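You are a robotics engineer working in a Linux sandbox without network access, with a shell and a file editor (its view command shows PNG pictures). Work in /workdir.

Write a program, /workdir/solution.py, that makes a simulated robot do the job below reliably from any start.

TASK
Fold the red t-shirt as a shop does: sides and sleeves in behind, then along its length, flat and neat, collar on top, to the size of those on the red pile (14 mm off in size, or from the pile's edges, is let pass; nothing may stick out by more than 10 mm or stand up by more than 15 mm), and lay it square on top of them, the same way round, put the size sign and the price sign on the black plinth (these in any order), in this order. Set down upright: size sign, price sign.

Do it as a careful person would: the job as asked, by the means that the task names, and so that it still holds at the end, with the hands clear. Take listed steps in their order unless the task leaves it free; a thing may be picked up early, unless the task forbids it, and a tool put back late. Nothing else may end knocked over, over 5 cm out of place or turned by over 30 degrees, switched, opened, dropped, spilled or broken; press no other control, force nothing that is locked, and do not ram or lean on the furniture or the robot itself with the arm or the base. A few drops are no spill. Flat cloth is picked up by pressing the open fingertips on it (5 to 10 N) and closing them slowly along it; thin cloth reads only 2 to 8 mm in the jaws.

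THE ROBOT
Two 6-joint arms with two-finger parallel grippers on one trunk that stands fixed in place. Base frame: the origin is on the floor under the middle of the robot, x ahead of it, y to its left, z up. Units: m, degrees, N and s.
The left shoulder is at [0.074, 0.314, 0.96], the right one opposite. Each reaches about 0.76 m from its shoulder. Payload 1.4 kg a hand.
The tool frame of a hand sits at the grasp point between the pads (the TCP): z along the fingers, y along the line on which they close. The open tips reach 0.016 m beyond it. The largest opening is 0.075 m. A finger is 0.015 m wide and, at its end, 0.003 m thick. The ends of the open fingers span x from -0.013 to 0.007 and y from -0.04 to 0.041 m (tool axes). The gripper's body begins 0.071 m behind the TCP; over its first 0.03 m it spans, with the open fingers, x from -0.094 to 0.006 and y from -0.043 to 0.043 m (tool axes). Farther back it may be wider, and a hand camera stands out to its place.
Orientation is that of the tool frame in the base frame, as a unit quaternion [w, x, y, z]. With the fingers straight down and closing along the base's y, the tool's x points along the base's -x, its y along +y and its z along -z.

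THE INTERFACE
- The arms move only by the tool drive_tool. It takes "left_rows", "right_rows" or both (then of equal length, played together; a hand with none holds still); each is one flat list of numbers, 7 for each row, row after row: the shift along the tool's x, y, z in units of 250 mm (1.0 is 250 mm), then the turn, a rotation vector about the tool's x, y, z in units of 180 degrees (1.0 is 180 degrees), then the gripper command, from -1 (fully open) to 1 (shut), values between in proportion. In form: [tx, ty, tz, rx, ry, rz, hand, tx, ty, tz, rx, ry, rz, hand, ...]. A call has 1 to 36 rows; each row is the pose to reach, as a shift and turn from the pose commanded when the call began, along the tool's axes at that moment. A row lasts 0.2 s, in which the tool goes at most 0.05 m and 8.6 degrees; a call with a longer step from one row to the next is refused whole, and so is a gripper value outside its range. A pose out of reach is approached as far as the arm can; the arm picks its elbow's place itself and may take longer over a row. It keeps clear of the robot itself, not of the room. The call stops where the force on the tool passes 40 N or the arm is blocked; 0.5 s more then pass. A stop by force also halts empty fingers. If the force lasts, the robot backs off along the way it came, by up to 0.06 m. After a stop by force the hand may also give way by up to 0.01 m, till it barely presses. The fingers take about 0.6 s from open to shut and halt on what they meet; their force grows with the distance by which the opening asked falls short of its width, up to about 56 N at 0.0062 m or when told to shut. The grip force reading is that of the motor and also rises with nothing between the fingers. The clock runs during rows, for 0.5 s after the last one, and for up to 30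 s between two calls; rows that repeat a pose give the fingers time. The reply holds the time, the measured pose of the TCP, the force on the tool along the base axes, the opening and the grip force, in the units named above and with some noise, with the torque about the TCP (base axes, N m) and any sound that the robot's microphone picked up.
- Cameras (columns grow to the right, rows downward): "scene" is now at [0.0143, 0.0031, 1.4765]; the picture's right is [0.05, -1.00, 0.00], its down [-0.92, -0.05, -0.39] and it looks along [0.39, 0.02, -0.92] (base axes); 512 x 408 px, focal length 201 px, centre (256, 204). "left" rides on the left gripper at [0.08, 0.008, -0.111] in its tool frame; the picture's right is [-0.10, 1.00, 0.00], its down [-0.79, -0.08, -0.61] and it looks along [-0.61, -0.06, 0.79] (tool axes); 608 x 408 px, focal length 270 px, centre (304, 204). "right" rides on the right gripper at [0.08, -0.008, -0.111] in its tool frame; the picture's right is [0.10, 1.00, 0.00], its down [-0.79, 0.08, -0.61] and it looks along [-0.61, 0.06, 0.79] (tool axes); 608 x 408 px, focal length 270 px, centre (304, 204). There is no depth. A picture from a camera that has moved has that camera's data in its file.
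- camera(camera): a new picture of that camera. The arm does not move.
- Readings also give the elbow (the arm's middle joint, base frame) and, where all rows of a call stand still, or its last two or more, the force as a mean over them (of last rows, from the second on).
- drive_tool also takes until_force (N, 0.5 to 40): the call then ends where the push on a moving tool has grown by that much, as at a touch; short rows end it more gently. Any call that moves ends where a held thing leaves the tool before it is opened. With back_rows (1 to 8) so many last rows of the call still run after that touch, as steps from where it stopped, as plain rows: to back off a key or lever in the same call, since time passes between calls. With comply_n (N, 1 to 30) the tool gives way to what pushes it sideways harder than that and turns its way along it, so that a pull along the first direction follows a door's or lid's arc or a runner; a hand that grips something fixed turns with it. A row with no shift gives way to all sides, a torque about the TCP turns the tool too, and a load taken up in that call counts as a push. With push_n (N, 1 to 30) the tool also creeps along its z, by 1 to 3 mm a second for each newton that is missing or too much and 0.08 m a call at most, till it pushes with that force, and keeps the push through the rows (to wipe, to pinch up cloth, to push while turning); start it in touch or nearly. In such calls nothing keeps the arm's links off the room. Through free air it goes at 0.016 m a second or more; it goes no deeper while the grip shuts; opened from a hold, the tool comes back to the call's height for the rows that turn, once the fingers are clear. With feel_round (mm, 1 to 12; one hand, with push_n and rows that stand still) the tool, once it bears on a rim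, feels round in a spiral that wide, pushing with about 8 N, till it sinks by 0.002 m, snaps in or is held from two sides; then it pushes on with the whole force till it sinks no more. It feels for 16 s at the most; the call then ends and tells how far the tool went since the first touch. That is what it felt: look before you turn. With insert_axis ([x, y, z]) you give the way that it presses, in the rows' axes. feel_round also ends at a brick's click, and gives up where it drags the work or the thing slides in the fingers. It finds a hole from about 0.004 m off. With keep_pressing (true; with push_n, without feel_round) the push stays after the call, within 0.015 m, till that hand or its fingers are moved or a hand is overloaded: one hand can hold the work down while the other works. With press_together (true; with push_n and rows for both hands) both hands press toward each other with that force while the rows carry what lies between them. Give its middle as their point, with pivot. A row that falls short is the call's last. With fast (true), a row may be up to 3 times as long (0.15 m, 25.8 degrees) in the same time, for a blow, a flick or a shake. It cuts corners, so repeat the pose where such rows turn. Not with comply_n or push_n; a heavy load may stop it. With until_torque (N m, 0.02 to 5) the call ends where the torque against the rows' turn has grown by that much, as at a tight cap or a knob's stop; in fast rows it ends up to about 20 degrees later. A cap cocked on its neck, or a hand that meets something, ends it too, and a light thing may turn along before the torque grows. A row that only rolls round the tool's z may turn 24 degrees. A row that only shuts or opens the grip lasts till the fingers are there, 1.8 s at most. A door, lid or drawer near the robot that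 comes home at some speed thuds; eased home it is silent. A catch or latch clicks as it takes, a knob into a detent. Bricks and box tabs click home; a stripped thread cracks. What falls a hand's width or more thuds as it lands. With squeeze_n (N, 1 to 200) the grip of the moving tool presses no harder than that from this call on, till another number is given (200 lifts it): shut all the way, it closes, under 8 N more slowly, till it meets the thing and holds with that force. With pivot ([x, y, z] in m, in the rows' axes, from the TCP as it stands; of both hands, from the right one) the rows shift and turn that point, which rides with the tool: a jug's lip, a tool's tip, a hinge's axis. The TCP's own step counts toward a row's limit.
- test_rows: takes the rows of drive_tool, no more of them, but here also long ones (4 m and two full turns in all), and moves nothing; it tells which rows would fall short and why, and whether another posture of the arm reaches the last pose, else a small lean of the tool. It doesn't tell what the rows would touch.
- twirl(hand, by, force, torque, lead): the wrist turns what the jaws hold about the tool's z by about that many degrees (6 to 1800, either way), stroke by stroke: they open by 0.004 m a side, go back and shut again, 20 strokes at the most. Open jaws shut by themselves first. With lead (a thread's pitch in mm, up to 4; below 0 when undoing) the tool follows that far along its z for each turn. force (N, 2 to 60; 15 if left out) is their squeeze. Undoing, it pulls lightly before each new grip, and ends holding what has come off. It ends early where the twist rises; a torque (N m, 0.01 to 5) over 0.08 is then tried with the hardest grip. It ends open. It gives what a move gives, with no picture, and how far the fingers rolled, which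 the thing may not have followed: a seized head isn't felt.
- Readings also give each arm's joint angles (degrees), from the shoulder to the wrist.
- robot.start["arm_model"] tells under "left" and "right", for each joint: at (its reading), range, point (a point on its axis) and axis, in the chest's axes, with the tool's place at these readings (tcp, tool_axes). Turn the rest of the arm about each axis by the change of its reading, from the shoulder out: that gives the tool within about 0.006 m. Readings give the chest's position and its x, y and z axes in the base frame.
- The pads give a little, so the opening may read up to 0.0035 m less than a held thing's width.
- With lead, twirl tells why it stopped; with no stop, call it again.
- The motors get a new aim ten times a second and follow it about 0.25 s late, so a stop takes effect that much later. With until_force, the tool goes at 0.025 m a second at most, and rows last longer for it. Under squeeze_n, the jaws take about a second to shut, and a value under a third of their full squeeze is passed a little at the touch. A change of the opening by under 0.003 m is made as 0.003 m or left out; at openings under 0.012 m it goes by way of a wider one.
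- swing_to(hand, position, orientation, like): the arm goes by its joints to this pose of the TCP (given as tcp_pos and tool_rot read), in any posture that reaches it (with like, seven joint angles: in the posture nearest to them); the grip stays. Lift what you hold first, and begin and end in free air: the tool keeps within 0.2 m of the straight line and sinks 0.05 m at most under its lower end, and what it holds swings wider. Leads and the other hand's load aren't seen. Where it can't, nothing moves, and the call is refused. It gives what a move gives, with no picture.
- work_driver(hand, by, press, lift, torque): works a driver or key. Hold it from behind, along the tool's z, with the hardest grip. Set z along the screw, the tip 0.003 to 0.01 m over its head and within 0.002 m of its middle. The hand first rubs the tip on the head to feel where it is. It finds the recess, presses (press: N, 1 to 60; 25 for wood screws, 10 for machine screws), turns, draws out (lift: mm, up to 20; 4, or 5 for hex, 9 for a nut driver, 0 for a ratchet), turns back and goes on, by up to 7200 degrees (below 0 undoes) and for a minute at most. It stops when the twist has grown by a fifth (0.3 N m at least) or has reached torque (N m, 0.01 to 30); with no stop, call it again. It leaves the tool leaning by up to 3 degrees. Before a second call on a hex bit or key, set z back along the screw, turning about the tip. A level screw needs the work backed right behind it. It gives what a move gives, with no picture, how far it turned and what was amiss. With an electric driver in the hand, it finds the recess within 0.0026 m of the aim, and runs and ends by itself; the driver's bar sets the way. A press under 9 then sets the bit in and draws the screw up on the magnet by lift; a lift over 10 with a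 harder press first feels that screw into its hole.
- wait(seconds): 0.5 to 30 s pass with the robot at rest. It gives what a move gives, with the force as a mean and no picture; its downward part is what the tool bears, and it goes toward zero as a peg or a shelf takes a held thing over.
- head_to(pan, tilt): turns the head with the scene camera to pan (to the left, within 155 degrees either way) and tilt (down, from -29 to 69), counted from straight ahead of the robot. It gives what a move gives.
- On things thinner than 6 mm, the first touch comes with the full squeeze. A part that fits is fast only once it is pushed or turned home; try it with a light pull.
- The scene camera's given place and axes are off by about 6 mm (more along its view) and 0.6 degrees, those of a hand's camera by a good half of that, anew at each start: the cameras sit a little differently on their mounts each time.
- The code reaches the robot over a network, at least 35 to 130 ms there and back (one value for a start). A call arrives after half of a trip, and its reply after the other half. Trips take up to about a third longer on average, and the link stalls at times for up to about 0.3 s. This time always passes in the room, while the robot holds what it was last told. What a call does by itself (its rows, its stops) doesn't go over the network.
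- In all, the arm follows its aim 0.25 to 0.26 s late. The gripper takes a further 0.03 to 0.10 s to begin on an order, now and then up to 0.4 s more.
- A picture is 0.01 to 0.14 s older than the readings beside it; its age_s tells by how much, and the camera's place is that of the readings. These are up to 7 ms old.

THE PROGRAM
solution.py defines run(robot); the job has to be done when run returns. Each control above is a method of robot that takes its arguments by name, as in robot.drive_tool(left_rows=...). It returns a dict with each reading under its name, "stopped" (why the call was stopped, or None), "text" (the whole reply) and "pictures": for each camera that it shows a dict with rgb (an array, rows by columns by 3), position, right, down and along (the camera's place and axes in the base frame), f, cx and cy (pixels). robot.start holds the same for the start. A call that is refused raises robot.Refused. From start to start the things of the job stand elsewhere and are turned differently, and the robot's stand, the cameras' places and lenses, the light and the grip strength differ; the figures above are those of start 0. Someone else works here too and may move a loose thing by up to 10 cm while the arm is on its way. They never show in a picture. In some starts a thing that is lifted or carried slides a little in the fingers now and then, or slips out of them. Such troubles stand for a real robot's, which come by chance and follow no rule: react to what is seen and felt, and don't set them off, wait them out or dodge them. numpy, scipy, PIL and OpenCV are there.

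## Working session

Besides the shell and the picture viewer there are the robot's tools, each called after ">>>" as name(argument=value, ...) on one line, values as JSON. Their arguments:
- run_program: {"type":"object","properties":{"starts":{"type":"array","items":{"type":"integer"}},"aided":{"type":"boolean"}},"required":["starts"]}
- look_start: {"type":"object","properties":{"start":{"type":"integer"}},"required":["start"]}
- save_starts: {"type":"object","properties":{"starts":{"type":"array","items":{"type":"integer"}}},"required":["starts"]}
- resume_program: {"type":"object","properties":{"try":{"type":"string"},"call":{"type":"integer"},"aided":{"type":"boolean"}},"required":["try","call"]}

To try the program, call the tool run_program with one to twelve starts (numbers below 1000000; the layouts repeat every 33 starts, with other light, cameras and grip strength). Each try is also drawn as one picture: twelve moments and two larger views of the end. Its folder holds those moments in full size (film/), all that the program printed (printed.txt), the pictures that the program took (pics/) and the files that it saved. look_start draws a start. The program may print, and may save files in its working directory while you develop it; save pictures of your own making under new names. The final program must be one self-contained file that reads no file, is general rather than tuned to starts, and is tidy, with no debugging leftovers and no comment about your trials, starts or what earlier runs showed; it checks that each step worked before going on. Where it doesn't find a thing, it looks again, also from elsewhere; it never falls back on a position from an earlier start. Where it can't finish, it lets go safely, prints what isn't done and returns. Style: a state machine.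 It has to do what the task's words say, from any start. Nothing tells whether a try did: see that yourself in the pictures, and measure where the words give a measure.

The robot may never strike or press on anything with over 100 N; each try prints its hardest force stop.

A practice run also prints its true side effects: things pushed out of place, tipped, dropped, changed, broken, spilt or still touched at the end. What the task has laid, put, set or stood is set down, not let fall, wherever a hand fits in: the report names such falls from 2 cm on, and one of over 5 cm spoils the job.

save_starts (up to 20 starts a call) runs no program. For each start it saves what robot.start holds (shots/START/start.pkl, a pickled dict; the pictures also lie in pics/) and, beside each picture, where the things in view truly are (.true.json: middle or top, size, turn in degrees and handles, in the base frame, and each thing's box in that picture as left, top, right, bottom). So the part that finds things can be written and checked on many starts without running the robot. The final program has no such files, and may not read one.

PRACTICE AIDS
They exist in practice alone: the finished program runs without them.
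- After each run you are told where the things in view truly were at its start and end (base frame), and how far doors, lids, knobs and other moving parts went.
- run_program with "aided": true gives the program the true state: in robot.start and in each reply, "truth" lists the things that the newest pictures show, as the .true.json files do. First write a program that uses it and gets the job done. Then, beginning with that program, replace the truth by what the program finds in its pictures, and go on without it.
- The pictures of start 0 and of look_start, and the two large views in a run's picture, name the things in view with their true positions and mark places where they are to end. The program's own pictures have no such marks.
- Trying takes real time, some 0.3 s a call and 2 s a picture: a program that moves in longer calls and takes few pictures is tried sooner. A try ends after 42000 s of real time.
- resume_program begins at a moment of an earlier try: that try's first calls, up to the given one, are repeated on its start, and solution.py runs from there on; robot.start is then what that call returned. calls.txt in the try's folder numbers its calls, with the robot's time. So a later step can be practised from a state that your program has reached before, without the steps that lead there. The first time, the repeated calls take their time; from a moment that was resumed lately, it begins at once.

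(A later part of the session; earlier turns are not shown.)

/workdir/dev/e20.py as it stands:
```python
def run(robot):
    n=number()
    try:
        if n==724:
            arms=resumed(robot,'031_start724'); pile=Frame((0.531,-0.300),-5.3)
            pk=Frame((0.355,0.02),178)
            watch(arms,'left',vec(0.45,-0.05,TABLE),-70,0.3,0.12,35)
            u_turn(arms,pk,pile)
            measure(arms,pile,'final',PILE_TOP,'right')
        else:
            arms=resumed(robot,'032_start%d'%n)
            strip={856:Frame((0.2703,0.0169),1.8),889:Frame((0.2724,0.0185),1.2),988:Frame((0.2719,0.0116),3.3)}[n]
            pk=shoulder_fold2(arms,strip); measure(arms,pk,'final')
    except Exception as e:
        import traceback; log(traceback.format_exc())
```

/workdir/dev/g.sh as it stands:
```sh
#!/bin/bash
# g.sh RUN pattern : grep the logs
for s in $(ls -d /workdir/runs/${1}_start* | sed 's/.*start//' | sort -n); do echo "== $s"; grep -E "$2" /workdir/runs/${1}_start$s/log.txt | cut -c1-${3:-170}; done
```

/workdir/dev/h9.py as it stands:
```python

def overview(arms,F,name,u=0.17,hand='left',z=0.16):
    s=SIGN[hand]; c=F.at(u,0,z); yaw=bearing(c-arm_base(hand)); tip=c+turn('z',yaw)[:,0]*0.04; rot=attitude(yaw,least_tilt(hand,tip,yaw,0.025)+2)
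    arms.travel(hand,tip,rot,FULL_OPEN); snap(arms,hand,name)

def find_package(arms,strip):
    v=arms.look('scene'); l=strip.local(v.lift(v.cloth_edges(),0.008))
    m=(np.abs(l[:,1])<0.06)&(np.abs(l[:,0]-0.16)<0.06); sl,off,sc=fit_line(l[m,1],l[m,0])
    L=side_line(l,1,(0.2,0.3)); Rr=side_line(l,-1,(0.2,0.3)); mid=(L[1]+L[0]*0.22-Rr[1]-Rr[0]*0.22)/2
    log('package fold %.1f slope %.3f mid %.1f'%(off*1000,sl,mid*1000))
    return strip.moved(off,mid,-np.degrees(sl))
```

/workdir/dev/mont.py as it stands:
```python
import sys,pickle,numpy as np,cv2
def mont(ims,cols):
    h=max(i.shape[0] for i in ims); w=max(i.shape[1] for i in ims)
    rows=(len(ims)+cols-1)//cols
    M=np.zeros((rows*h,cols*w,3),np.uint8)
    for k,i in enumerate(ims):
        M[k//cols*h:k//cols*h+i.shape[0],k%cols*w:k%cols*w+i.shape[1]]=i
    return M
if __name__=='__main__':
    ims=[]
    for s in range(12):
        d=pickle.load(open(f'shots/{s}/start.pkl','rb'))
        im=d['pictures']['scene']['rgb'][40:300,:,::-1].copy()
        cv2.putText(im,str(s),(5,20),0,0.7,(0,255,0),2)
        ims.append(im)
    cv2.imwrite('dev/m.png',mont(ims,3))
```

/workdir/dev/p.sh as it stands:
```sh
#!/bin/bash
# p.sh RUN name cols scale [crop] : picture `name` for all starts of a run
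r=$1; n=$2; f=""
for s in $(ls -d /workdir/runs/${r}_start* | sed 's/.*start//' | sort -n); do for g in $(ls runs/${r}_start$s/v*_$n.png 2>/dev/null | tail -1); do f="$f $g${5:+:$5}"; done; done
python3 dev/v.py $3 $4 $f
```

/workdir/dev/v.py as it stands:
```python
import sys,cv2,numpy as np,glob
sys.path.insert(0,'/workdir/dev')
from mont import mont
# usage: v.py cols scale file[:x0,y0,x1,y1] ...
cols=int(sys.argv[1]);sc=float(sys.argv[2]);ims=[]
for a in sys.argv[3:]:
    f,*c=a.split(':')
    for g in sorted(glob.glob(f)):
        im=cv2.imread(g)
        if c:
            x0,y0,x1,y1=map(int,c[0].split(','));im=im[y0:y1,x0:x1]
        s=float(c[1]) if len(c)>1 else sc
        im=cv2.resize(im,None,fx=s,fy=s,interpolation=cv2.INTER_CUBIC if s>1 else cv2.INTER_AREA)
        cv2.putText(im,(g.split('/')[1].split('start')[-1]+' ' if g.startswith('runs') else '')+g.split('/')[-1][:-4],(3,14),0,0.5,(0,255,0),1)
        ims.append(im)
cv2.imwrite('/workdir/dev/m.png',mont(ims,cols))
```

```bash
cd /workdir && dev/g.sh 046 'PROF (turn_round|fold_length)|MEAS|TRUE (fold_length|stack) shirt' 150 | sed 's/ own.*//' | awk '!s[$0]++' | cut -c1-150; dev/p.sh 046 pktop_r 4 0.62 110,0,500,300
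```

```text
== 2013
  PROF turn_round     L   55   63   67   70   71   74   76 | R   72   76   77   77   75   75   77 | W  127  139  144  147  147  150  154
  PROF fold_length    L   64   74   79   79   76   75   73 | R   45   56   62   67   72   77   83 | W  109  130  142  146  148  152  156
  TRUE fold_length shirt [0.518, 0.013, 0.753] top 0.779
MEAS pk (0.5110 0.0167 -0.3) u [-66. 106.] v [-91.  86.] size [[172. 177.]]
  TRUE stack shirt [0.558, -0.265, 0.782] top 0.818
MEAS final (0.5654 -0.2756 -14.1) u [-99.  77.] v [-122.   87.] size [[176. 208.]]
== 2017
  PROF turn_round     L   70   75   78   76   76   73   70 | R   64   68   71   73   74   76   78 | W  134  143  149  149  149  149  148
  PROF fold_length    L   64   71   75   74   75   75   72 | R   67   73   75   75   75   75   78 | W  130  143  150  149  150  150  150
  TRUE fold_length shirt [0.513, 0.001, 0.754] top 0.777
MEAS pk (0.5119 0.0103 -6.6) u [-75.  96.] v [-78.  90.] size [[171. 168.]]
MEAS pk (0.5119 0.0103 -6.6) u [-75.  96.] v [-78.  91.] size [[171. 168.]]
  TRUE stack shirt [0.56, -0.296, 0.791] top 0.818
MEAS final (0.5707 -0.2696 10.2) u [-93.  95.] v [-108.   95.] size [[189. 203.]]
== 2021
  PROF turn_round     L   70   73   72   74   75   74   72 | R   68   72   75   75   75   75   77 | W  138  145  147  149  150  149  149
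  PROF fold_length    L   69   71   71   72   74   74   74 | R   71   73   75   76   75   74   76 | W  140  143  147  148  149  149  151
  TRUE fold_length shirt [0.525, -0.003, 0.753] top 0.777
MEAS pk (0.5123 -0.0090 -7.0) u [-75. 103.] v [-80.  85.] size [[178. 165.]]
  TRUE stack shirt [0.548, -0.526, 0.793] top 0.819
MEAS final (0.5517 -0.5273 -18.9) u [-106.   77.] v [-96.  71.] size [[184. 167.]]
== 2024
  PROF turn_round     L   69   72   73   75   74   75   71 | R   70   73   75   76   75   76   78 | W  139  145  147  151  149  151  149
  PROF fold_length    L   69   73   75   76   76   75   74 | R   71   74   74   74   74   75   77 | W  140  147  149  150  150  151  152
  TRUE fold_length shirt [0.505, 0.006, 0.753] top 0.775
MEAS pk (0.5111 0.0015 -2.2) u [-77. 108.] v [-78.  89.] size [[186. 167.]]
  TRUE stack shirt [0.553, -0.285, 0.792] top 0.815
MEAS final (0.5673 -0.2774 3.6) u [-94.  82.] v [-103.   88.] size [[176. 191.]]
== 2025
  PROF turn_round     L   66   72   72   76   76   76   74 | R   69   74   75   77   76   78   79 | W  135  146  147  152  152  154  153
  PROF fold_length    L   66   73   75   76   77   78   77 | R   71   75   76   76   75   76   76 | W  137  147  151  152  152  154  153
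  TRUE fold_length shirt [0.521, -0.01, 0.753] top 0.784
MEAS pk (0.5116 -0.0111 -6.0) u [-73. 107.] v [-86.  82.] size [[180. 168.]]
MEAS pk (0.5116 -0.0111 -6.0) u [-73. 106.] v [-85.  82.] size [[179. 167.]]
MEAS pk (0.5116 -0.0111 -6.0) u [-73. 105.] v [-85.  82.] size [[178. 167.]]
== 2026
  PROF turn_round     L   73   75   74   77   76   75   72 | R   60   68   70   73   75   79   81 | W  133  143  145  150  150  154  153
  PROF fold_length    L   66   72   75   75   76   76   75 | R   69   72   73   73   75   78   81 | W  136  144  148  149  151  154  156
  TRUE fold_length shirt [0.517, -0.014, 0.753] top 0.776
MEAS pk (0.5121 -0.0068 -6.5) u [-75. 104.] v [-98.  80.] size [[179. 178.]]
  TRUE stack shirt [0.633, -0.395, 0.791] top 0.814
MEAS final (0.6286 -0.3898 3.1) u [-108.   92.] v [-100.   81.] size [[200. 181.]]
== 2031
  PROF turn_round     L   71   73   76   76   75   74   70 | R   66   71   74   75   75   75   78 | W  137  144  150  151  150  149  147
  PROF fold_length    L   69   72   76   76   75   75   72 | R   66   70   75   76   76   76   78 | W  135  142  151  151  151  151  151
  TRUE fold_length shirt [0.517, -0.015, 0.753] top 0.778
MEAS pk (0.5117 -0.0102 -6.0) u [-75.  90.] v [-78.  91.] size [[165. 169.]]
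MEAS pk (0.5117 -0.0102 -6.0) u [-74.  90.] v [-78.  91.] size [[163. 169.]]
MEAS pk (0.5117 -0.0102 -6.0) u [-76.  91.] v [-78.  91.] size [[167. 170.]]
MEAS pk (0.5117 -0.0102 -6.0) u [-73.  90.] v [-78.  92.] size [[163. 170.]]
== 2032
  PROF turn_round     L   68   73   75   77   75   75   70 | R   71   74   75   75   74   75   77 | W  139  148  150  152  149  150  147
  PROF fold_length    L   65   71   75   76   75   75   73 | R   71   74   76   76   76   76   80 | W  136  145  151  152  151  151  153
  TRUE fold_length shirt [0.525, -0.003, 0.753] top 0.782
MEAS pk (0.5121 -0.0070 -6.4) u [-77.  98.] v [-83.  88.] size [[175. 171.]]
MEAS pk (0.5230 -0.0056 -4.1) u [-83. -64.] v [-125. -114.] size [[19. 11.]]
  TRUE stack shirt [0.578, -0.481, 0.793] top 0.823
MEAS final (0.5491 -0.4646 33.8) u [-75.  88.] v [-119.   99.] size [[163. 218.]]
== 2036
  PROF turn_round     L   69   74   75   76   76   73   72 | R   70   72   72   73   71   73   72 | W  139  146  147  149  147  147  144
  PROF fold_length    L   69   73   75   76   75   74   72 | R   70   73   74   73   72   74   74 | W  139  147  149  149  147  148  146
  TRUE fold_length shirt [0.496, -0.017, 0.753] top 0.781
MEAS pk (0.5114 -0.0134 -4.6) u [-76. 112.] v [-80.  81.] size [[189. 161.]]
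  TRUE stack shirt [0.427, -0.436, 0.784] top 0.813
MEAS final (0.4452 -0.4730 -28.1) u [-110.   80.] v [-85. 124.] size [[190. 209.]]
== 2039
  PROF turn_round     L   68   73   74   76   76   75   73 | R   71   74   75   76   75   78   77 | W  139  147  149  152  151  153  150
  PROF fold_length    L   61   69   73   75   76   77   75 | R   72   76   76   76   75   77   77 | W  133  144  149  151  151  154  152
  TRUE fold_length shirt [0.514, -0.018, 0.753] top 0.781
MEAS pk (0.5120 -0.0174 -7.7) u [-75. 107.] v [-83.  88.] size [[182. 171.]]
  TRUE stack shirt [0.42, -0.466, 0.791] top 0.818
MEAS final (0.4400 -0.4624 -32.6) u [-95.  82.] v [-105.   76.] size [[176. 181.]]
== 2040
  PROF turn_round     L   70   74   74   74   75   74   74 | R   70   71   71   72   72   74   76 | W  140  145  146  145  147  149  150
  PROF fold_length    L   61   68   71   71   73   75   76 | R   71   76   76   76   76   75   76 | W  132  144  147  147  149  150  152
  TRUE fold_length shirt [0.513, 0.005, 0.754] top 0.776
MEAS pk (0.5117 -0.0018 -6.5) u [-73. 101.] v [-76.  83.] size [[173. 158.]]
MEAS pk (0.5117 -0.0018 -6.5) u [-72. 101.] v [-76.  83.] size [[173. 159.]]
MEAS pk (0.5117 -0.0018 -6.5) u [-73. 101.] v [-76.  83.] size [[174. 159.]]
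MEAS pk (0.5117 -0.0018 -6.5) u [-73. 101.] v [-75.  83.] size [[174. 158.]]
== 2045
  PROF turn_round     L   49   58   66   73   74   75   74 | R   73   76   76   76   74   76   77 | W  122  134  142  149  148  151  151
  PROF fold_length    L   48   52   66   72   75   77   78 | R   72   76   77   76   75   76   75 | W  119  128  142  148  150  153  153
  TRUE fold_length shirt [0.51, 0.057, 0.754] top 0.782
MEAS pk (0.5115 0.0422 -5.3) u [-74. 115.] v [-71.  95.] size [[189. 166.]]
MEAS pk (0.5115 0.0422 -5.3) u [-73. 116.] v [-71.  95.] size [[190. 166.]]
MEAS pk (0.5115 0.0422 -5.3) u [-74. 116.] v [-71.  95.] size [[190. 166.]]
```

View /workdir/dev/m.png

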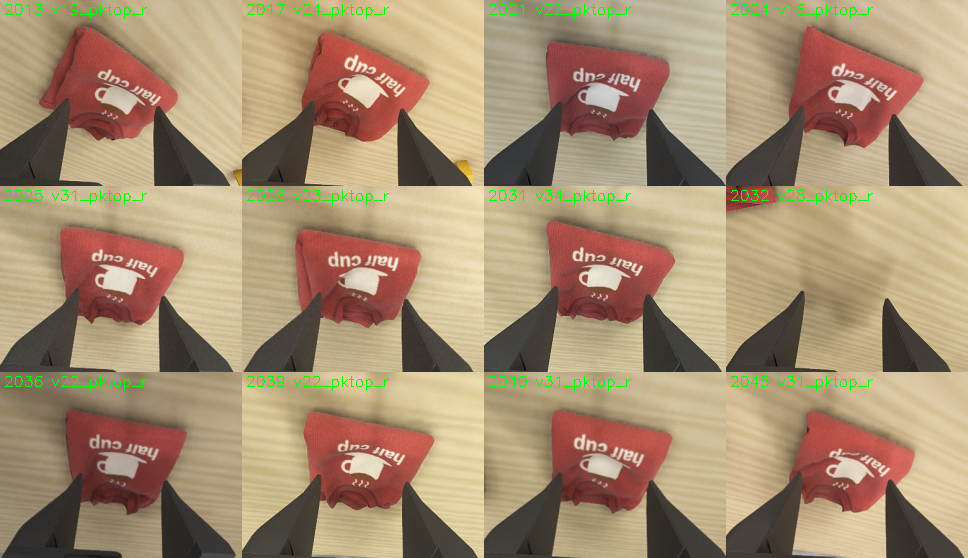

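```bash
cd /workdir && python3 dev/v.py 4 0.8 'runs/046_start20[12]*/v*_finaltop_r.png:130,10,480,270' 'runs/046_start203[269]/v*_finaltop_r.png:130,10,480,270' 'runs/046_start20[12]*/v*_finalside_r.png:130,10,480,270' 'runs/046_start203[269]/v*_finalside_r.png:130,10,480,270'
```

```text
(no output)
```

View /workdir/dev/m.png

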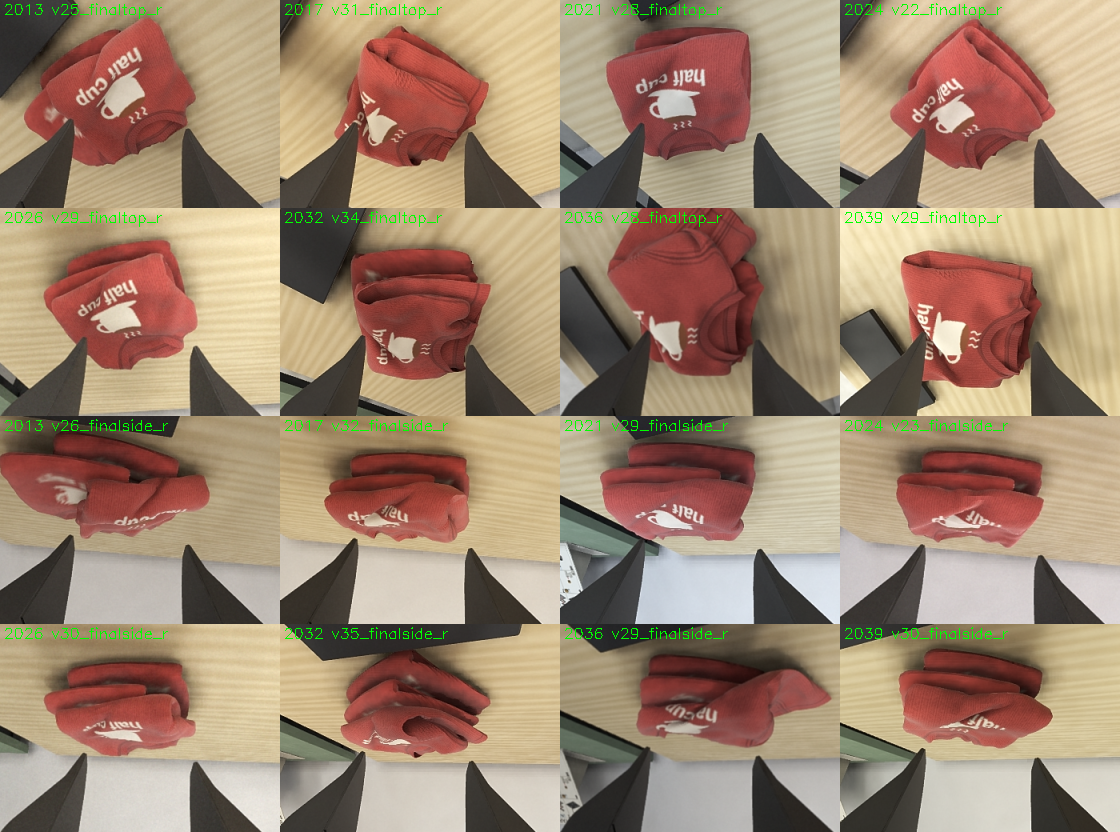

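```bash
cd /workdir && grep -n "^def " dev/e[5-9].py dev/e1[0-9].py dev/e20.py dev/h9.py dev/h14.py dev/h17.py | grep -v "def run" | cut -c1-190; cat dev/e11.py | head -40 | cut -c1-220
```

```text
dev/e5.py:2:def pinch(arms,hand,point,rot,opening,steps,shift=0.0,push=6,height=0.0,mode='axis'):
dev/e5.py:19:def refit(arms,shirt,hand,name):
dev/e5.py:26:def side(arms,shirt,hand,name,f=0.5,opening=0.03,du=0.0,dv=0.0,cyaw=30.7,eyaw=-30.7,zend=0.012,sweep=0.008,mode='axis',arc=0.8):
dev/e6.py:2:def pinch(arms,hand,point,rot,opening,shift=0.0,depth=0.007):
dev/e6.py:11:def refit(arms,shirt,hand,name,v=None):
dev/e6.py:18:def profile(arms,shirt,name,cam='scene'):
dev/e6.py:30:def side(arms,shirt,hand,name,f=0.3,opening=0.03,cyaw=30.7,eyaw=-30.7,zend=0.018,arc=0.9,mid=0.0,steps=((0,0),)):
dev/e7.py:2:def find_strip(arms,guess,keep=None):
dev/e7.py:6:def overview(arms,F,name,u=0.17):
dev/e7.py:10:def fold_length(arms,strip,arc=0.6,pull=0.22,zpull=0.02,opening=0.03,zend=0.03,sweep=0.02,speed=0.1,arc1=None):
dev/e8.py:2:def find_strip(arms,guess,keep=None):
dev/e8.py:6:def overview(arms,F,name,u=0.17,hand='left',z=0.16):
dev/e8.py:10:def fold_length(arms,strip,arc=0.6,pull=0.22,zpull=0.02,vg=0.055,tilt=35,zend=0.03,sweep=0.02,speed=0.12,spread=0.0,short=0.03):
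dev/e8.py:40:def find_package(arms,strip):
dev/e8.py:47:def transfer(arms,pk,pile,lean=0,opening=0.05,lean2=0,hang=0.19,zrel=0.055,speed=0.1,out=0.004):
dev/e9.py:2:def overview(arms,F,name,u=0.17,hand='left',z=0.16):
dev/e9.py:6:def find_package(arms,strip):
dev/e9.py:13:def att(yaw,flip,lean): return turn('z',yaw)@turn('y',-lean)@attitude(-90 if flip else 90)
dev/e9.py:14:def transfer(arms,pk,pile,lean=0,opening=0.03,lean2=45,hang=0.19,press=0.005,out=0.004,u0=0.22,z0=0.16,zrel=0.055,urel=0.012):
dev/e10.py:1:def spin(arms,hand,centre,goal,yaw0,dyaw,height=0.008,opening=0.075):
dev/e10.py:10:def flip(arms,pk,near,vg=0.058,tilt=33,opening=0.03,hang=0.19,top=0.0,spread=0.006):
dev/e10.py:34:def push(arms,pile,dist):
dev/e11.py:3:def between(a,b,s): return Frame(a.origin+(b.origin-a.origin)*s,a.yaw+(b.yaw-a.yaw)*s)
dev/e11.py:4:def drag(arms,hand,frames,heading,height,above,speed=0.08,opening=FULL_OPEN):
dev/e11.py:14:def collar_lay(arms,pk,pile,vg=0.058,tilt=33,opening=0.03,spread=0.006,zrel=0.02,back=0.006,sweep=0.02,stroke=0.05,lead=0.007,depth=0.007):
dev/e11.py:47:def inspect(arms,pile):
dev/e12.py:1:def slide_on(arms,pk,pile,lift=0.075,opening=0.03,ug=0.0,zrel=0.018,over=0.0,sweep=0.02):
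dev/e13.py:1:def find_strip(arms,guess):
dev/e13.py:5:def view_blob(v,p):
dev/e13.py:8:def shoulder_fold(arms,strip,vg=0.07,arc=0.6,zend=0.03,sweep=0.02,spread=0.004,m=0.1725,depth=0.005,pull=0.22,speed=0.12,far=62):
dev/e13.py:37:def views(arms,F,name,z=0.0):
dev/h9.py:2:def overview(arms,F,name,u=0.17,hand='left',z=0.16):
dev/h9.py:6:def find_package(arms,strip):
dev/h14.py:1:def views(arms,F,name,z=0.0):
dev/h14.py:7:def page_turn(arms,pk,h='right',ug=0.0,top=0.15,speed=0.15,opening=0.03,span=0.30,zend=0.02,depth=0.007,split=False):
dev/h17.py:1:def pinch2(arms,grips,opening,depth,back=0.5):
dev/h17.py:8:def turn_over(arms,pk,vg=0.06,tilt=27,opening=0.028,depth=0.005,out=0.0,spread=0.003,lift=0.0,over=0.03,zend=0.022,sweep=0.026,stroke=0.04,speed=0.15,yaw_end=0,pull=0.27):
HALF_PACKAGE=np.array([(-89,78),(0,80),(72,78),(86,45),(80,20)])/1000
PACKAGE=np.vstack([HALF_PACKAGE,HALF_PACKAGE[::-1]*(1,-1)])
def between(a,b,s): return Frame(a.origin+(b.origin-a.origin)*s,a.yaw+(b.yaw-a.yaw)*s)
def drag(arms,hand,frames,heading,height,above,speed=0.08,opening=FULL_OPEN):
    """heading: of the hand relative to the frames"""
    path=[between(a,b,s) for a,b in zip(frames,frames[1:]) for s in np.linspace(0,1,int(max(np.linalg.norm(a.origin-b.origin)/0.02,abs(a.yaw-b.yaw)/7))+2)[1:]]
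    tilt=max(least_tilt(hand,f.at(0,0,height),f.yaw+heading,0.02) for f in frames[:1]+path); log('drag tilt',tilt)
    f=frames[0]; rot=attitude(f.yaw+heading,tilt)
    arms.travel(hand,f.at(0,0,above+0.05),lean_to_reach(hand,f.at(0,0,above+0.05),rot,slack=0.02),opening)
    arms.move(hand,f.at(0,0,above+0.005),rot,speed=0.08); arms.move(hand,f.at(0,0,height),rot,speed=0.04)
    arms.follow({hand:[(f.at(0,0,height),attitude(f.yaw+heading,tilt)) for f in path]},speed=speed)
    arms.rise([hand],above+0.06)

def collar_lay(arms,pk,pile,vg=0.058,tilt=33,opening=0.03,spread=0.006,zrel=0.02,back=0.006,sweep=0.02,stroke=0.05,lead=0.007,depth=0.007):
    log('LAY',{k:v for k,v in locals().items() if isinstance(v,(float,int,str,tuple))})
    v=arms.look('scene'); l=pk.local(block_edges(v,pk,PACKAGE,0.022))
    fold=np.median(l[(l[:,0]<-0.06)&(np.abs(l[:,1])<0.055),0])
    end={h:np.median(l[(l[:,0]>0.04)&(np.abs(l[:,1]+SIGN[h]*vg)<0.01),0]) for h in HANDS}; log('fold',fold,'end',end)
    yaw=wrap(pk.yaw+180); inward=-pk.axes[:,0]
    grips={h:(pk.at(end[h],-vg*SIGN[h]),inward,lean_to_reach(h,pk.at(end[h],-vg*SIGN[h],0.05),attitude(yaw-90*SIGN[h],tilt),slack=0.02)) for h in HANDS}
    ok=pinch(arms,grips,opening,depth)
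    snap(arms,'right','grip')
    if not ok: raise Failed('collar pinch')
    g={h:pk.local(arms.tip(h)[0]) for h in HANDS}; log(' g',g); u0=np.mean([g[h][0] for h in HANDS]); half=(g['right'][1]-g['left'][1])/2+spread
    mid=(g['right'][1]+g['left'][1])/2; skew=g['left'][0]-u0; free=u0-fold
    start=pk.moved(u0,mid); start=Frame(start.origin,yaw)
    def poses(F,u,z):
        out={}
        for h in HANDS:
            t=F.at(u,half*SIGN[h],z); out[h]=(t,lean_to_reach(h,t,attitude(F.yaw-90*SIGN[h],tilt),slack=0.016))
        return out
    def go(pp,speed): arms.follow({h:[p[h] for p in pp] for h in HANDS},speed=speed)
    hang=PILE_TOP+free+0.035
    go([poses(start,0.07*(1-np.cos(a)),hang*np.sin(a)) for a in np.linspace(0,np.pi/2,7)[1:]],0.1)
    near=pile.moved(-LENGTH/2+0.002,-mid); a=start.moved(0.07,0); b=near.moved(0.012-lead,0)
    go([poses(between(a,b,s),0,hang) for s in (0.25,0.5,0.75,1)],0.08)
    snap(arms,'scene','hang')
    u1=0.012-lead; u2=free-back
    go([poses(near,u1+(u2-u1)*su,PILE_TOP+zrel+(free+0.005-zrel)*sz) for su,sz in ((0,1),(0.15,0.9),(0.4,0.68),(0.65,0.43),(0.85,0.2),(1,0))],0.08)
    log(' laid',{h:near.local(arms.tip(h)[0]) for h in HANDS})
```

```bash
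cd /workdir && for r in $(ls -d runs/0[123]*_start* | awk -F'[/_]' '!s[$2]++'); do echo -n "$r: "; ls $r | grep -E '^v.*png' | sed 's/^v[0-9]*_//; s/_[lrs].png//' | uniq | tr '\n' ' ' | cut -c1-150; echo; done; for s in 2013 2017 2021 2024 2025 2031 2036 2040; do grep -E "STATE line_up" runs/046_start$s/log.txt | head -1; done
```

```text
runs/010_start115: cal Lpinch L_-18_-10 L_2_-10 L_10_-10 L_11_10 Ldone Rpinch R_-20_-8 R_0_-8 R_10_-8 R_10_12 Rdone 

runs/011_start115: look leftdone look rightdone look strip hem look mid end look folded side folded 

runs/012_start130: 
runs/013_start130: look leftdone look rightdone look hem pulled end look folded look folded side set grip hang over lay laid open free onpile final 

runs/014_start229: look grip over lay laid free onpile final 

runs/015_start229: look grip over lay laid free onpile final 

runs/016_start229: look half spun push pushed look grip hang laid final side 

runs/017_start229: look grip hang laid open final side 

runs/018_start229: look grip lifted half laid free final 

runs/019_start229: look 

runs/020_start229: look sh 

runs/021_start229: look sh 

runs/022_start229: look before beforetop beforeside look grip laid after aftertop afterside 

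runs/023_start229: look sh mid end folded foldedtop foldedside 

runs/024_start229: look grip laid flippedtop flippedside flipped 

runs/025_start229: look grip laid flippedtop flippedside flipped 

runs/026_start229: look grip laid flippedtop flippedside flipped 

runs/027_start229: beforetop beforeside before look spuntop spunside spun look grip hang laid open flippedtop flippedside flipped 

runs/028_start229: look sh at6 at10 at16 end foldedtop foldedside folded piletop 

runs/029_start229: look sh at6 at10 at16 end 

runs/030_start229: look sh at6 at10 at16 end foldedtop foldedside folded 

runs/031_start427: look back leftdone look back rightdone look striptop stripside look spuntop spunside spun look 

runs/032_start1021: look 

runs/033_start724: look grip turn0 turn1 turn2 half laid finaltop finalside final 

runs/034_start856: look sh at10 at16 end finaltop finalside final 

runs/035_start988: look sh at10 at16 end finaltop finalside final 

runs/036_start856: before 

runs/037_start988: before 

runs/038_start856: before spin0 spin1 spin2 

runs/039_start988: before spin0 spin1 spin2 

STATE line_up call 146 t 283.3 shirt (0.5110 0.0167 -0.3) pile (0.5658 -0.2757 -13.9)
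STATE line_up call 147 t 293.8 shirt (0.5119 0.0103 -6.6) pile (0.5704 -0.2705 9.3)
STATE line_up call 162 t 311.4 shirt (0.5123 -0.0090 -7.0) pile (0.5515 -0.5273 -19.0)
STATE line_up call 135 t 263.1 shirt (0.5111 0.0015 -2.2) pile (0.5672 -0.2774 3.7)
STATE line_up call 134 t 269.9 shirt (0.5116 -0.0111 -6.0) pile (0.4508 -0.3183 7.6)
STATE line_up call 148 t 282.7 shirt (0.5117 -0.0102 -6.0) pile (0.5122 -0.4474 18.6)
STATE line_up call 160 t 298.1 shirt (0.5114 -0.0134 -4.6) pile (0.4452 -0.4731 -28.1)
STATE line_up call 133 t 256.2 shirt (0.5117 -0.0018 -6.5) pile (0.5186 -0.2792 -17.3)
```

```bash
cd /workdir && sed -n 13,45p dev/e9.py | cut -c1-240; python3 dev/v.py 5 0.42 'runs/014_start229/v0[2-9]*.png' 'runs/015_start229/v0[2-9]*.png' 'runs/013_start130/v*hang*.png' 'runs/013_start130/v*onpile*.png'
```

```text
def att(yaw,flip,lean): return turn('z',yaw)@turn('y',-lean)@attitude(-90 if flip else 90)
def transfer(arms,pk,pile,lean=0,opening=0.03,lean2=45,hang=0.19,press=0.005,out=0.004,u0=0.22,z0=0.16,zrel=0.055,urel=0.012):
    log('TR',{k:v for k,v in locals().items() if isinstance(v,(float,int,str,tuple))})
    h='right'; ahead=pk.axes[:,0]
    rot=att(pk.yaw,0,lean); y=-rot[:,1]
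    low=pk.at(-out,0); mid=low+y*opening/2
    arms.travel(h,mid+0.05*UP-0.01*ahead,rot,opening)
    arms.move(h,mid+0.008*UP-0.01*ahead*(lean>0),rot,speed=0.08); arms.move(h,mid-press*UP-0.01*ahead*(lean>0),rot,speed=0.03)
    reach=opening*np.cos(np.radians(lean))
    poses=[(low+ahead*reach*min(1.2*s,1)+y*opening/2*(1-s)-press*UP,opening*(1-s)) for s in (0.12,0.24,0.36,0.48,0.6,0.72,0.85,1,1)]
    arms.play({h:[(*arms.calibration.to_read(h,t-rot@TIP,rot),w) for t,w in poses]})
    snap(arms,h,'grip')
    tip=arms.target(h)[0]; g=pk.local(tip)[0]
    path=[(pk.at(g+0.05*(1-np.cos(a)),0,hang*np.sin(a)),att(pk.yaw,0,lean*(1-np.sin(a)))) for a in np.linspace(0,np.pi/2,7)[1:]]
    path=[(t,lean_to_reach(h,t,r,r[:,0],60)) for t,r in path]
    near=pile.moved(-LENGTH/2,0)
    a=path[-1][0]; b=near.at(u0,0,0.04+hang)
    a2=vec(0.38,-0.12,TABLE+0.04+hang); a3=vec(0.42,-0.25,a2[2]); r=att(pk.yaw,0,0)
    for s in (0.25,0.5,0.75,1):
        t=a+(a2-a)*s; path.append((t,lean_to_reach(h,t,r,r[:,0],60)))
    for s in np.linspace(0,1,9)[1:]:
        t=a2+(a3-a2)*s; r=attitude(pk.yaw+90+(pile.yaw-90-pk.yaw-90)*s)
        path.append((t,lean_to_reach(h,t,r)))
    for s in (0.2,0.4,0.6,0.8,1):
        t=a3+(b-a3)*s; path.append((t,lean_to_reach(h,t,r,r[:,0],60)))
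    arms.follow({h:path},speed=0.15)
    tip=vec(0.50,-0.06,TABLE+0.09); arms.travel('left',tip,attitude(-65,45))
    snap(arms,'left','over'); snap(arms,'scene','over')
    path=[]
    for u,z in ((u0,z0),(0.15,0.13),(0.09,0.09),(0.045,0.068),(urel,zrel)):
        t=near.at(u,0,z); r=att(pile.yaw,1,lean2); path.append((t,lean_to_reach(h,t,r,r[:,0])))
    arms.follow({h:path[:2]},speed=0.1); snap(arms,'left','lay')
    arms.follow({h:path[2:]},speed=0.1); snap(arms,'left','laid'); snap(arms,h,'laid'); snap(arms,'scene','laid')
```

View /workdir/dev/m.png

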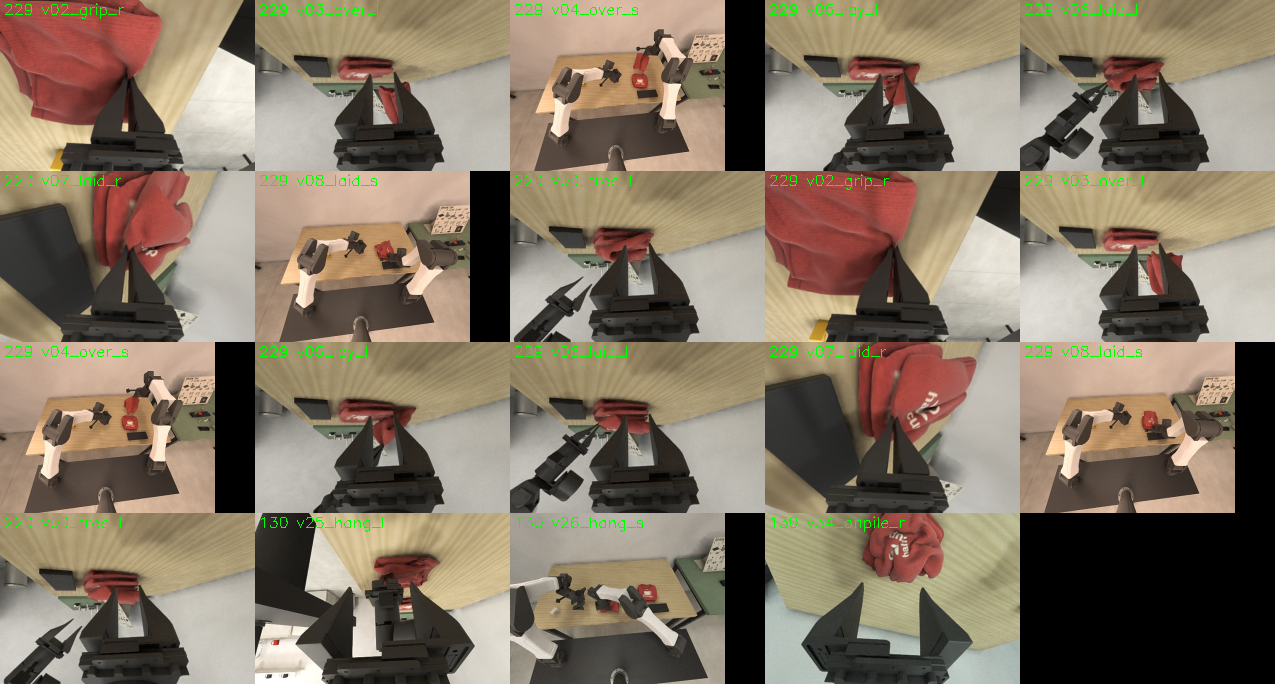

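```bash
cd /workdir && ls runs/045_start988 | grep png | tr '\n' ' '; python3 dev/v.py 3 1.0 'runs/045_start988/v*lifted_l.png:100,0,500,220' 'runs/045_start988/v*half_l.png:100,0,500,220' 'runs/045_start988/v*laid_l.png:100,0,500,220' 'runs/045_start988/v*lifted_r.png:100,0,500,220' 'runs/045_start988/v*half_r.png:100,0,500,220' 'runs/045_start988/v*laid_r.png:100,0,500,220' 'runs/045_start988/v*finaltop*.png:100,40,500,260' 'runs/045_start988/v*finalside*.png:100,0,500,220' 'runs/018_start229/v*half_l.png:100,0,500,220'
```

```text
film.png v01_look_s.png v02_look_s.png v03_dragged_s.png v04_look_s.png v05_lifted_r.png v06_lifted_l.png v07_half_r.png v08_half_l.png v09_laid_r.png v10_laid_l.png v11_finaltop_r.png v12_finalside_r.png v13_final_s.png 
```

View /workdir/dev/m.png

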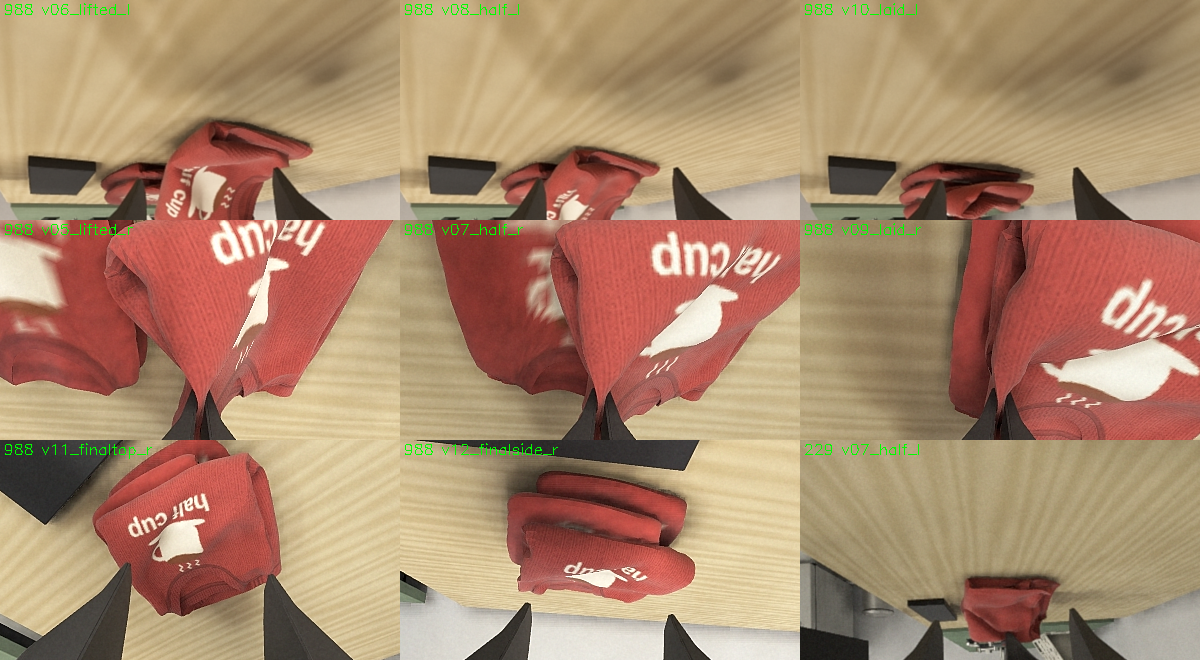

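```bash
cd /workdir && sed -n 10,62p dev/e10.py | cut -c1-230; python3 dev/v.py 5 0.5 'runs/016_start229/v0[3-9]*.png' 'runs/016_start229/v1*.png' 'runs/017_start229/v0[2-9]*.png'
```

```text
def flip(arms,pk,near,vg=0.058,tilt=33,opening=0.03,hang=0.19,top=0.0,spread=0.006):
    """pk: origin at the middle of the fold edge, heading into the package. near: the same for where it is to lie"""
    log('FLIP',{k:v for k,v in locals().items() if isinstance(v,(float,int,str,tuple))})
    inward=pk.axes[:,0]; yaw=wrap(pk.yaw+180)
    rots={h:attitude(yaw-90*SIGN[h],tilt) for h in HANDS}
    grips={h:(pk.at(0,-vg*SIGN[h]),inward,lean_to_reach(h,pk.at(0,-vg*SIGN[h],0.05),rots[h],slack=0.02)) for h in HANDS}
    if not pinch(arms,grips,opening): raise Failed('fold pinch')
    snap(arms,'right','grip')
    g={h:pk.local(arms.tip(h)[0]) for h in HANDS}; log(' g',g); u0=np.mean([g[h][0] for h in HANDS]); half=(g['right'][1]-g['left'][1])/2+spread
    def poses(F,u,z,yaw):
        out={}
        for h in HANDS:
            t=F.at(u,0,z)+turn('z',yaw)[:,1]*half*SIGN[h]; out[h]=(t,lean_to_reach(h,t,attitude(yaw-90*SIGN[h],tilt),slack=0.016))
        return out
    def go(pp,speed): arms.follow({h:[p[h] for p in pp] for h in HANDS},speed=speed)
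    go([poses(pk,u0+0.08*(1-np.cos(a)),hang*np.sin(a),yaw) for a in np.linspace(0,np.pi/2,7)[1:]],0.1)
    snap(arms,'scene','hang'); snap(arms,'right','hang')
    go([poses(near,0.2,top+hang,near.yaw)],0.1)
    go([poses(near,u,top+z,near.yaw) for u,z in ((0.18,0.15),(0.12,0.115),(0.07,0.07),(0.035,0.035),(0.012,0.018))],0.1)
    snap(arms,'right','laid')
    arms.grip(HANDS,0.03,2)
    arms.shift({h:-0.03*near.axes[:,0]+0.01*UP for h in HANDS},speed=0.05); arms.rise(HANDS,top+0.1)
    for h in HANDS: arms.park(h)

def push(arms,pile,dist):
    h='right'; t=pile.at(0,-WIDTH/2-0.025,0.006); r=attitude(pile.yaw+90); r=lean_to_reach(h,t+0.07*UP,r,r[:,1],slack=0.02) if False else lean_to_reach(h,t+0.07*UP,r,slack=0.02)
    arms.travel(h,t+0.07*UP,r,FULL_OPEN); arms.move(h,t,r,speed=0.08)
    for _ in range(2): arms.move(h,arms.target(h)[0]+pile.axes[:,1]*(dist+0.02)/2,r,speed=0.05)
    snap(arms,h,'push')
    arms.shift({h:-0.02*pile.axes[:,1]}); arms.rise([h],0.1); arms.park(h); snap(arms,'scene','pushed')

def run(robot):
    k=counter()
    arms=resumed(robot,'013_start229')
    try:
        pile=Frame((0.5321,-0.3053),-6.4)
        pk=find_package(arms,Frame((0.3426,0.0433),-4.0).moved(-0.1525,0))
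        c=pk.at(0.08,0); goal=vec(0.43,0.06,TABLE)
        spin(arms,'left',c,goal,-125,180-pk.yaw)
        overview(arms,Frame(goal,0),'spun',0); arms.park('left'); snap(arms,'scene','spun')
        push(arms,pile,0.06)
        pk=Frame(goal,180).moved(-0.08,0)
        v=arms.look('scene'); l=pk.local(v.lift(v.cloth_edges(),0.012))
        m=(np.abs(l[:,1])<0.055)&(np.abs(l[:,0])<0.04); sl,off,sc=fit_line(l[m,1],l[m,0])
        L=side_line(l,1,(0.02,0.12)); Rr=side_line(l,-1,(0.02,0.12)); mid=(L[1]+L[0]*0.04-Rr[1]-Rr[0]*0.04)/2
        pk=pk.moved(off,mid,-np.degrees(sl)); log('pk',fr(pk),sl,off,mid)
        near=Frame((0.33,0.0),0)
        flip(arms,pk,near)
        snap(arms,'scene','final'); overview(arms,near,'final',0.09)
        tip=vec(0.40,0.19,TABLE+0.10); arms.travel('left',tip,attitude(-90,40)); snap(arms,'left','side')
    except Exception as e:
        import traceback; log(traceback.format_exc())
```

View /workdir/dev/m.png

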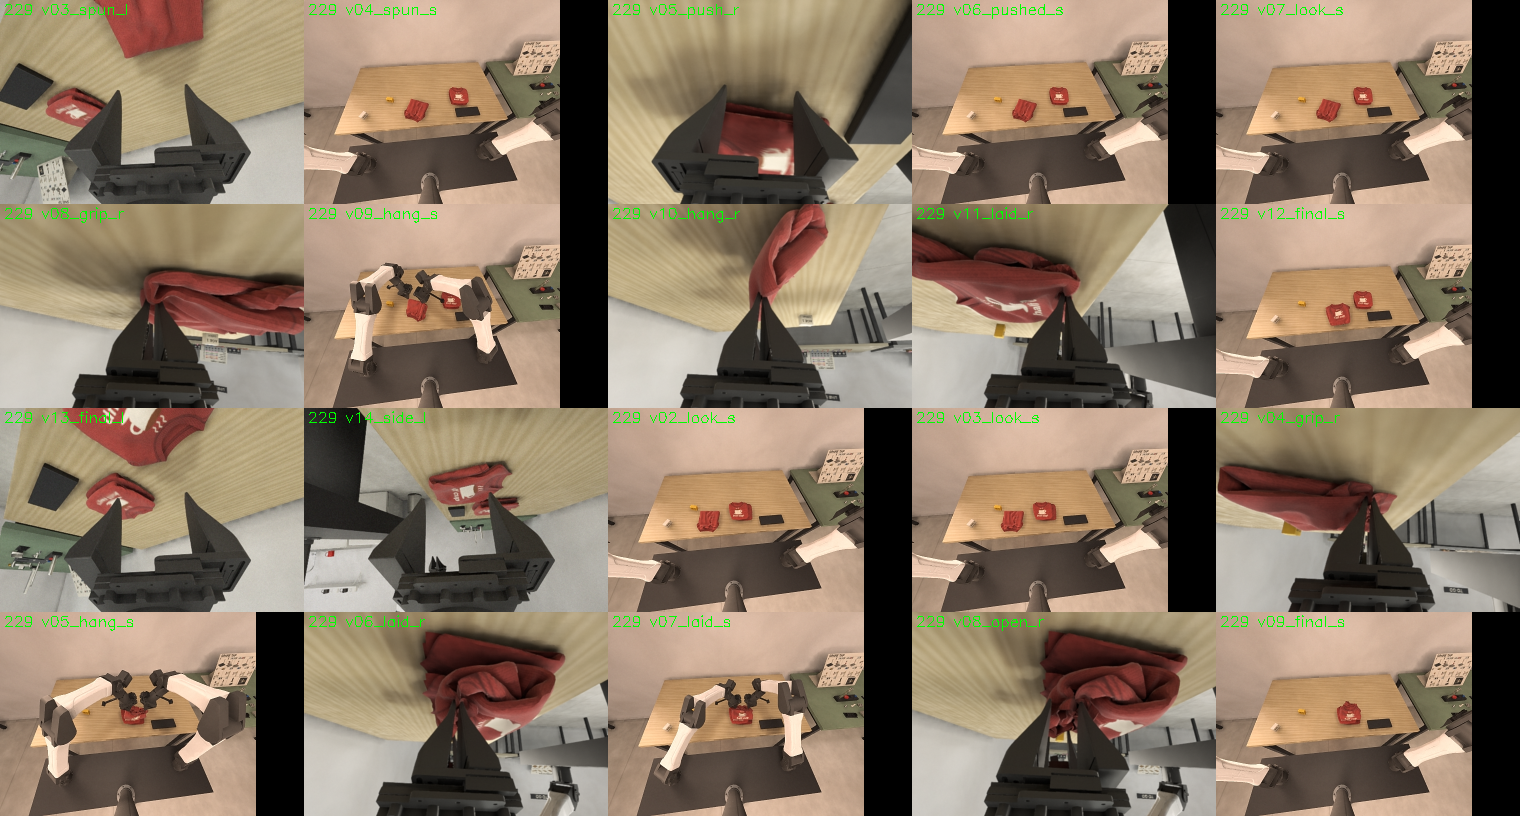

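```bash
cd /workdir && sed -n 10,39p dev/e8.py | cut -c1-220; sed -n 1,9p dev/e10.py | cut -c1-220; grep -h "^LEN\|^FOLD\|^fold_length" runs/013_start*/log.txt | cut -c1-200 | head -12; dev/p.sh 013 side_l 4 0.7 130,0,480,200; cp dev/m.png dev/m2.png; dev/p.sh 013 folded_l 4 0.7 130,0,480,200; python3 -c "
import cv2,numpy as np
a=cv2.imread('dev/m.png');b=cv2.imread('dev/m2.png');cv2.imwrite('dev/m.png',np.vstack([a,b]))"
```

```text
def fold_length(arms,strip,arc=0.6,pull=0.22,zpull=0.02,vg=0.055,tilt=35,zend=0.03,sweep=0.02,speed=0.12,spread=0.0,short=0.03):
    log('LEN',{k:v for k,v in locals().items() if isinstance(v,(float,int,str,tuple))})
    ahead=strip.axes[:,0]
    rots={h:attitude(strip.yaw-90*SIGN[h],tilt) for h in HANDS}
    if not pinch(arms,{h:(strip.at(0,vg*SIGN[h]),ahead,rots[h]) for h in HANDS}): raise Failed('hem pinch')
    snap(arms,'right','hem')
    g={h:strip.local(arms.tip(h)[0]) for h in HANDS}; log(' g',g); u0=np.mean([g[h][0] for h in HANDS])
    back=max(strip.at(u0,0)[0]-pull,0)
    arms.follow({h:[(strip.at(u0-min(back,0.02),g[h][1],0.012),rots[h]),(strip.at(u0-back,g[h][1],zpull),rots[h])] for h in HANDS},speed=0.08)
    strip=strip.moved(-back,0)
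    snap(arms,'scene','pulled')
    uf=0.178; R=uf-u0; goal=uf+R-short; paths={h:[] for h in HANDS}
    for sh in np.linspace(0,1,17)[1:]:
        over,up=(1-np.cos(np.pi*sh))/2,np.sin(np.pi*sh)
        for h in HANDS:
            tip=strip.at(u0+(goal-u0)*over,g[h][1]+SIGN[h]*spread*min(1,3*sh),arc*R*up+zpull*(1-sh)+zend*sh)
            paths[h].append((tip,lean_to_reach(h,tip,rots[h],slack=0.016)))
    arms.follow(paths,speed=speed); snap(arms,'left','end')
    for _ in range(3):
        v=arms.look('scene'); l=strip.local(v.lift(v.cloth_edges(),0.008))
        m=(np.abs(l[:,1])<0.06)&(np.abs(l[:,0]-0.16)<0.06)
        sl,off,sc=fit_line(l[m,1],l[m,0]); log('   fold at %.1f slope %.3f scatter %.1f'%(off*1000,sl,sc*1000))
        step=np.clip(1.7*(0.172-off),0,0.04)
        if step<0.003: break
        arms.shift({h:ahead*step for h in HANDS},speed=0.05)
    smooth_out(arms,HANDS,ahead,sweep,0.05)
    for h in HANDS: arms.park(h)
    profile(arms,strip,'folded')
    return strip

def spin(arms,hand,centre,goal,yaw0,dyaw,height=0.008,opening=0.075):
    rot=attitude(yaw0)
    arms.travel(hand,centre+0.06*UP,lean_to_reach(hand,centre+0.06*UP,rot,slack=0.02),opening)
    arms.move(hand,centre+0.03*UP,rot,speed=0.08); arms.move(hand,centre+height*UP,rot,speed=0.04)
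    path=[(centre+(goal-centre)*s+height*UP,attitude(yaw0+dyaw*s)) for s in np.linspace(0,1,31)[1:]]
    path=[(t,lean_to_reach(hand,t,r)) for t,r in path]
    arms.follow({hand:path[:15]}); snap(arms,'scene','half'); arms.follow({hand:path[15:]})
    arms.rise([hand],0.08)

LEN {'arc': 0.6, 'pull': 0.22, 'zpull': 0.02, 'vg': 0.065, 'tilt': 35, 'zend': 0.03, 'sweep': 0.02, 'speed': 0.12, 'spread': 0.0, 'short': 0.03}
LEN {'arc': 0.6, 'pull': 0.22, 'zpull': 0.02, 'vg': 0.045, 'tilt': 38, 'zend': 0.03, 'sweep': 0.02, 'speed': 0.12, 'spread': 0.0, 'short': 0.03}
LEN {'arc': 0.6, 'pull': 0.22, 'zpull': 0.02, 'vg': 0.06, 'tilt': 28, 'zend': 0.03, 'sweep': 0.02, 'speed': 0.12, 'spread': 0.0, 'short': 0.03}
LEN {'arc': 0.6, 'pull': 0.22, 'zpull': 0.02, 'vg': 0.055, 'tilt': 35, 'zend': 0.03, 'sweep': 0.02, 'speed': 0.12, 'spread': 0.005, 'short': 0.03}
LEN {'arc': 0.6, 'pull': 0.22, 'zpull': 0.02, 'vg': 0.055, 'tilt': 35, 'zend': 0.03, 'sweep': 0.014, 'speed': 0.12, 'spread': 0.0, 'short': 0.03}
LEN {'arc': 0.6, 'pull': 0.22, 'zpull': 0.02, 'vg': 0.055, 'tilt': 35, 'zend': 0.02, 'sweep': 0.016, 'speed': 0.12, 'spread': 0.0, 'short': 0.03}
LEN {'arc': 0.6, 'pull': 0.22, 'zpull': 0.02, 'vg': 0.055, 'tilt': 35, 'zend': 0.03, 'sweep': 0.02, 'speed': 0.12, 'spread': 0.0, 'short': 0.03}
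LEN {'arc': 0.6, 'pull': 0.22, 'zpull': 0.02, 'vg': 0.055, 'tilt': 35, 'zend': 0.03, 'sweep': 0.02, 'speed': 0.22, 'spread': 0.0, 'short': 0.03}
LEN {'arc': 0.6, 'pull': 0.22, 'zpull': 0.02, 'vg': 0.07, 'tilt': 25, 'zend': 0.03, 'sweep': 0.02, 'speed': 0.12, 'spread': 0.0, 'short': 0.03}
LEN {'arc': 0.6, 'pull': 0.22, 'zpull': 0.02, 'vg': 0.055, 'tilt': 35, 'zend': 0.03, 'sweep': 0.02, 'speed': 0.12, 'spread': 0.0, 'short': 0.02}
LEN {'arc': 0.4, 'pull': 0.22, 'zpull': 0.02, 'vg': 0.055, 'tilt': 35, 'zend': 0.03, 'sweep': 0.02, 'speed': 0.12, 'spread': 0.0, 'short': 0.03}
LEN {'arc': 0.85, 'pull': 0.22, 'zpull': 0.02, 'vg': 0.055, 'tilt': 35, 'zend': 0.03, 'sweep': 0.02, 'speed': 0.12, 'spread': 0.0, 'short': 0.03}
```

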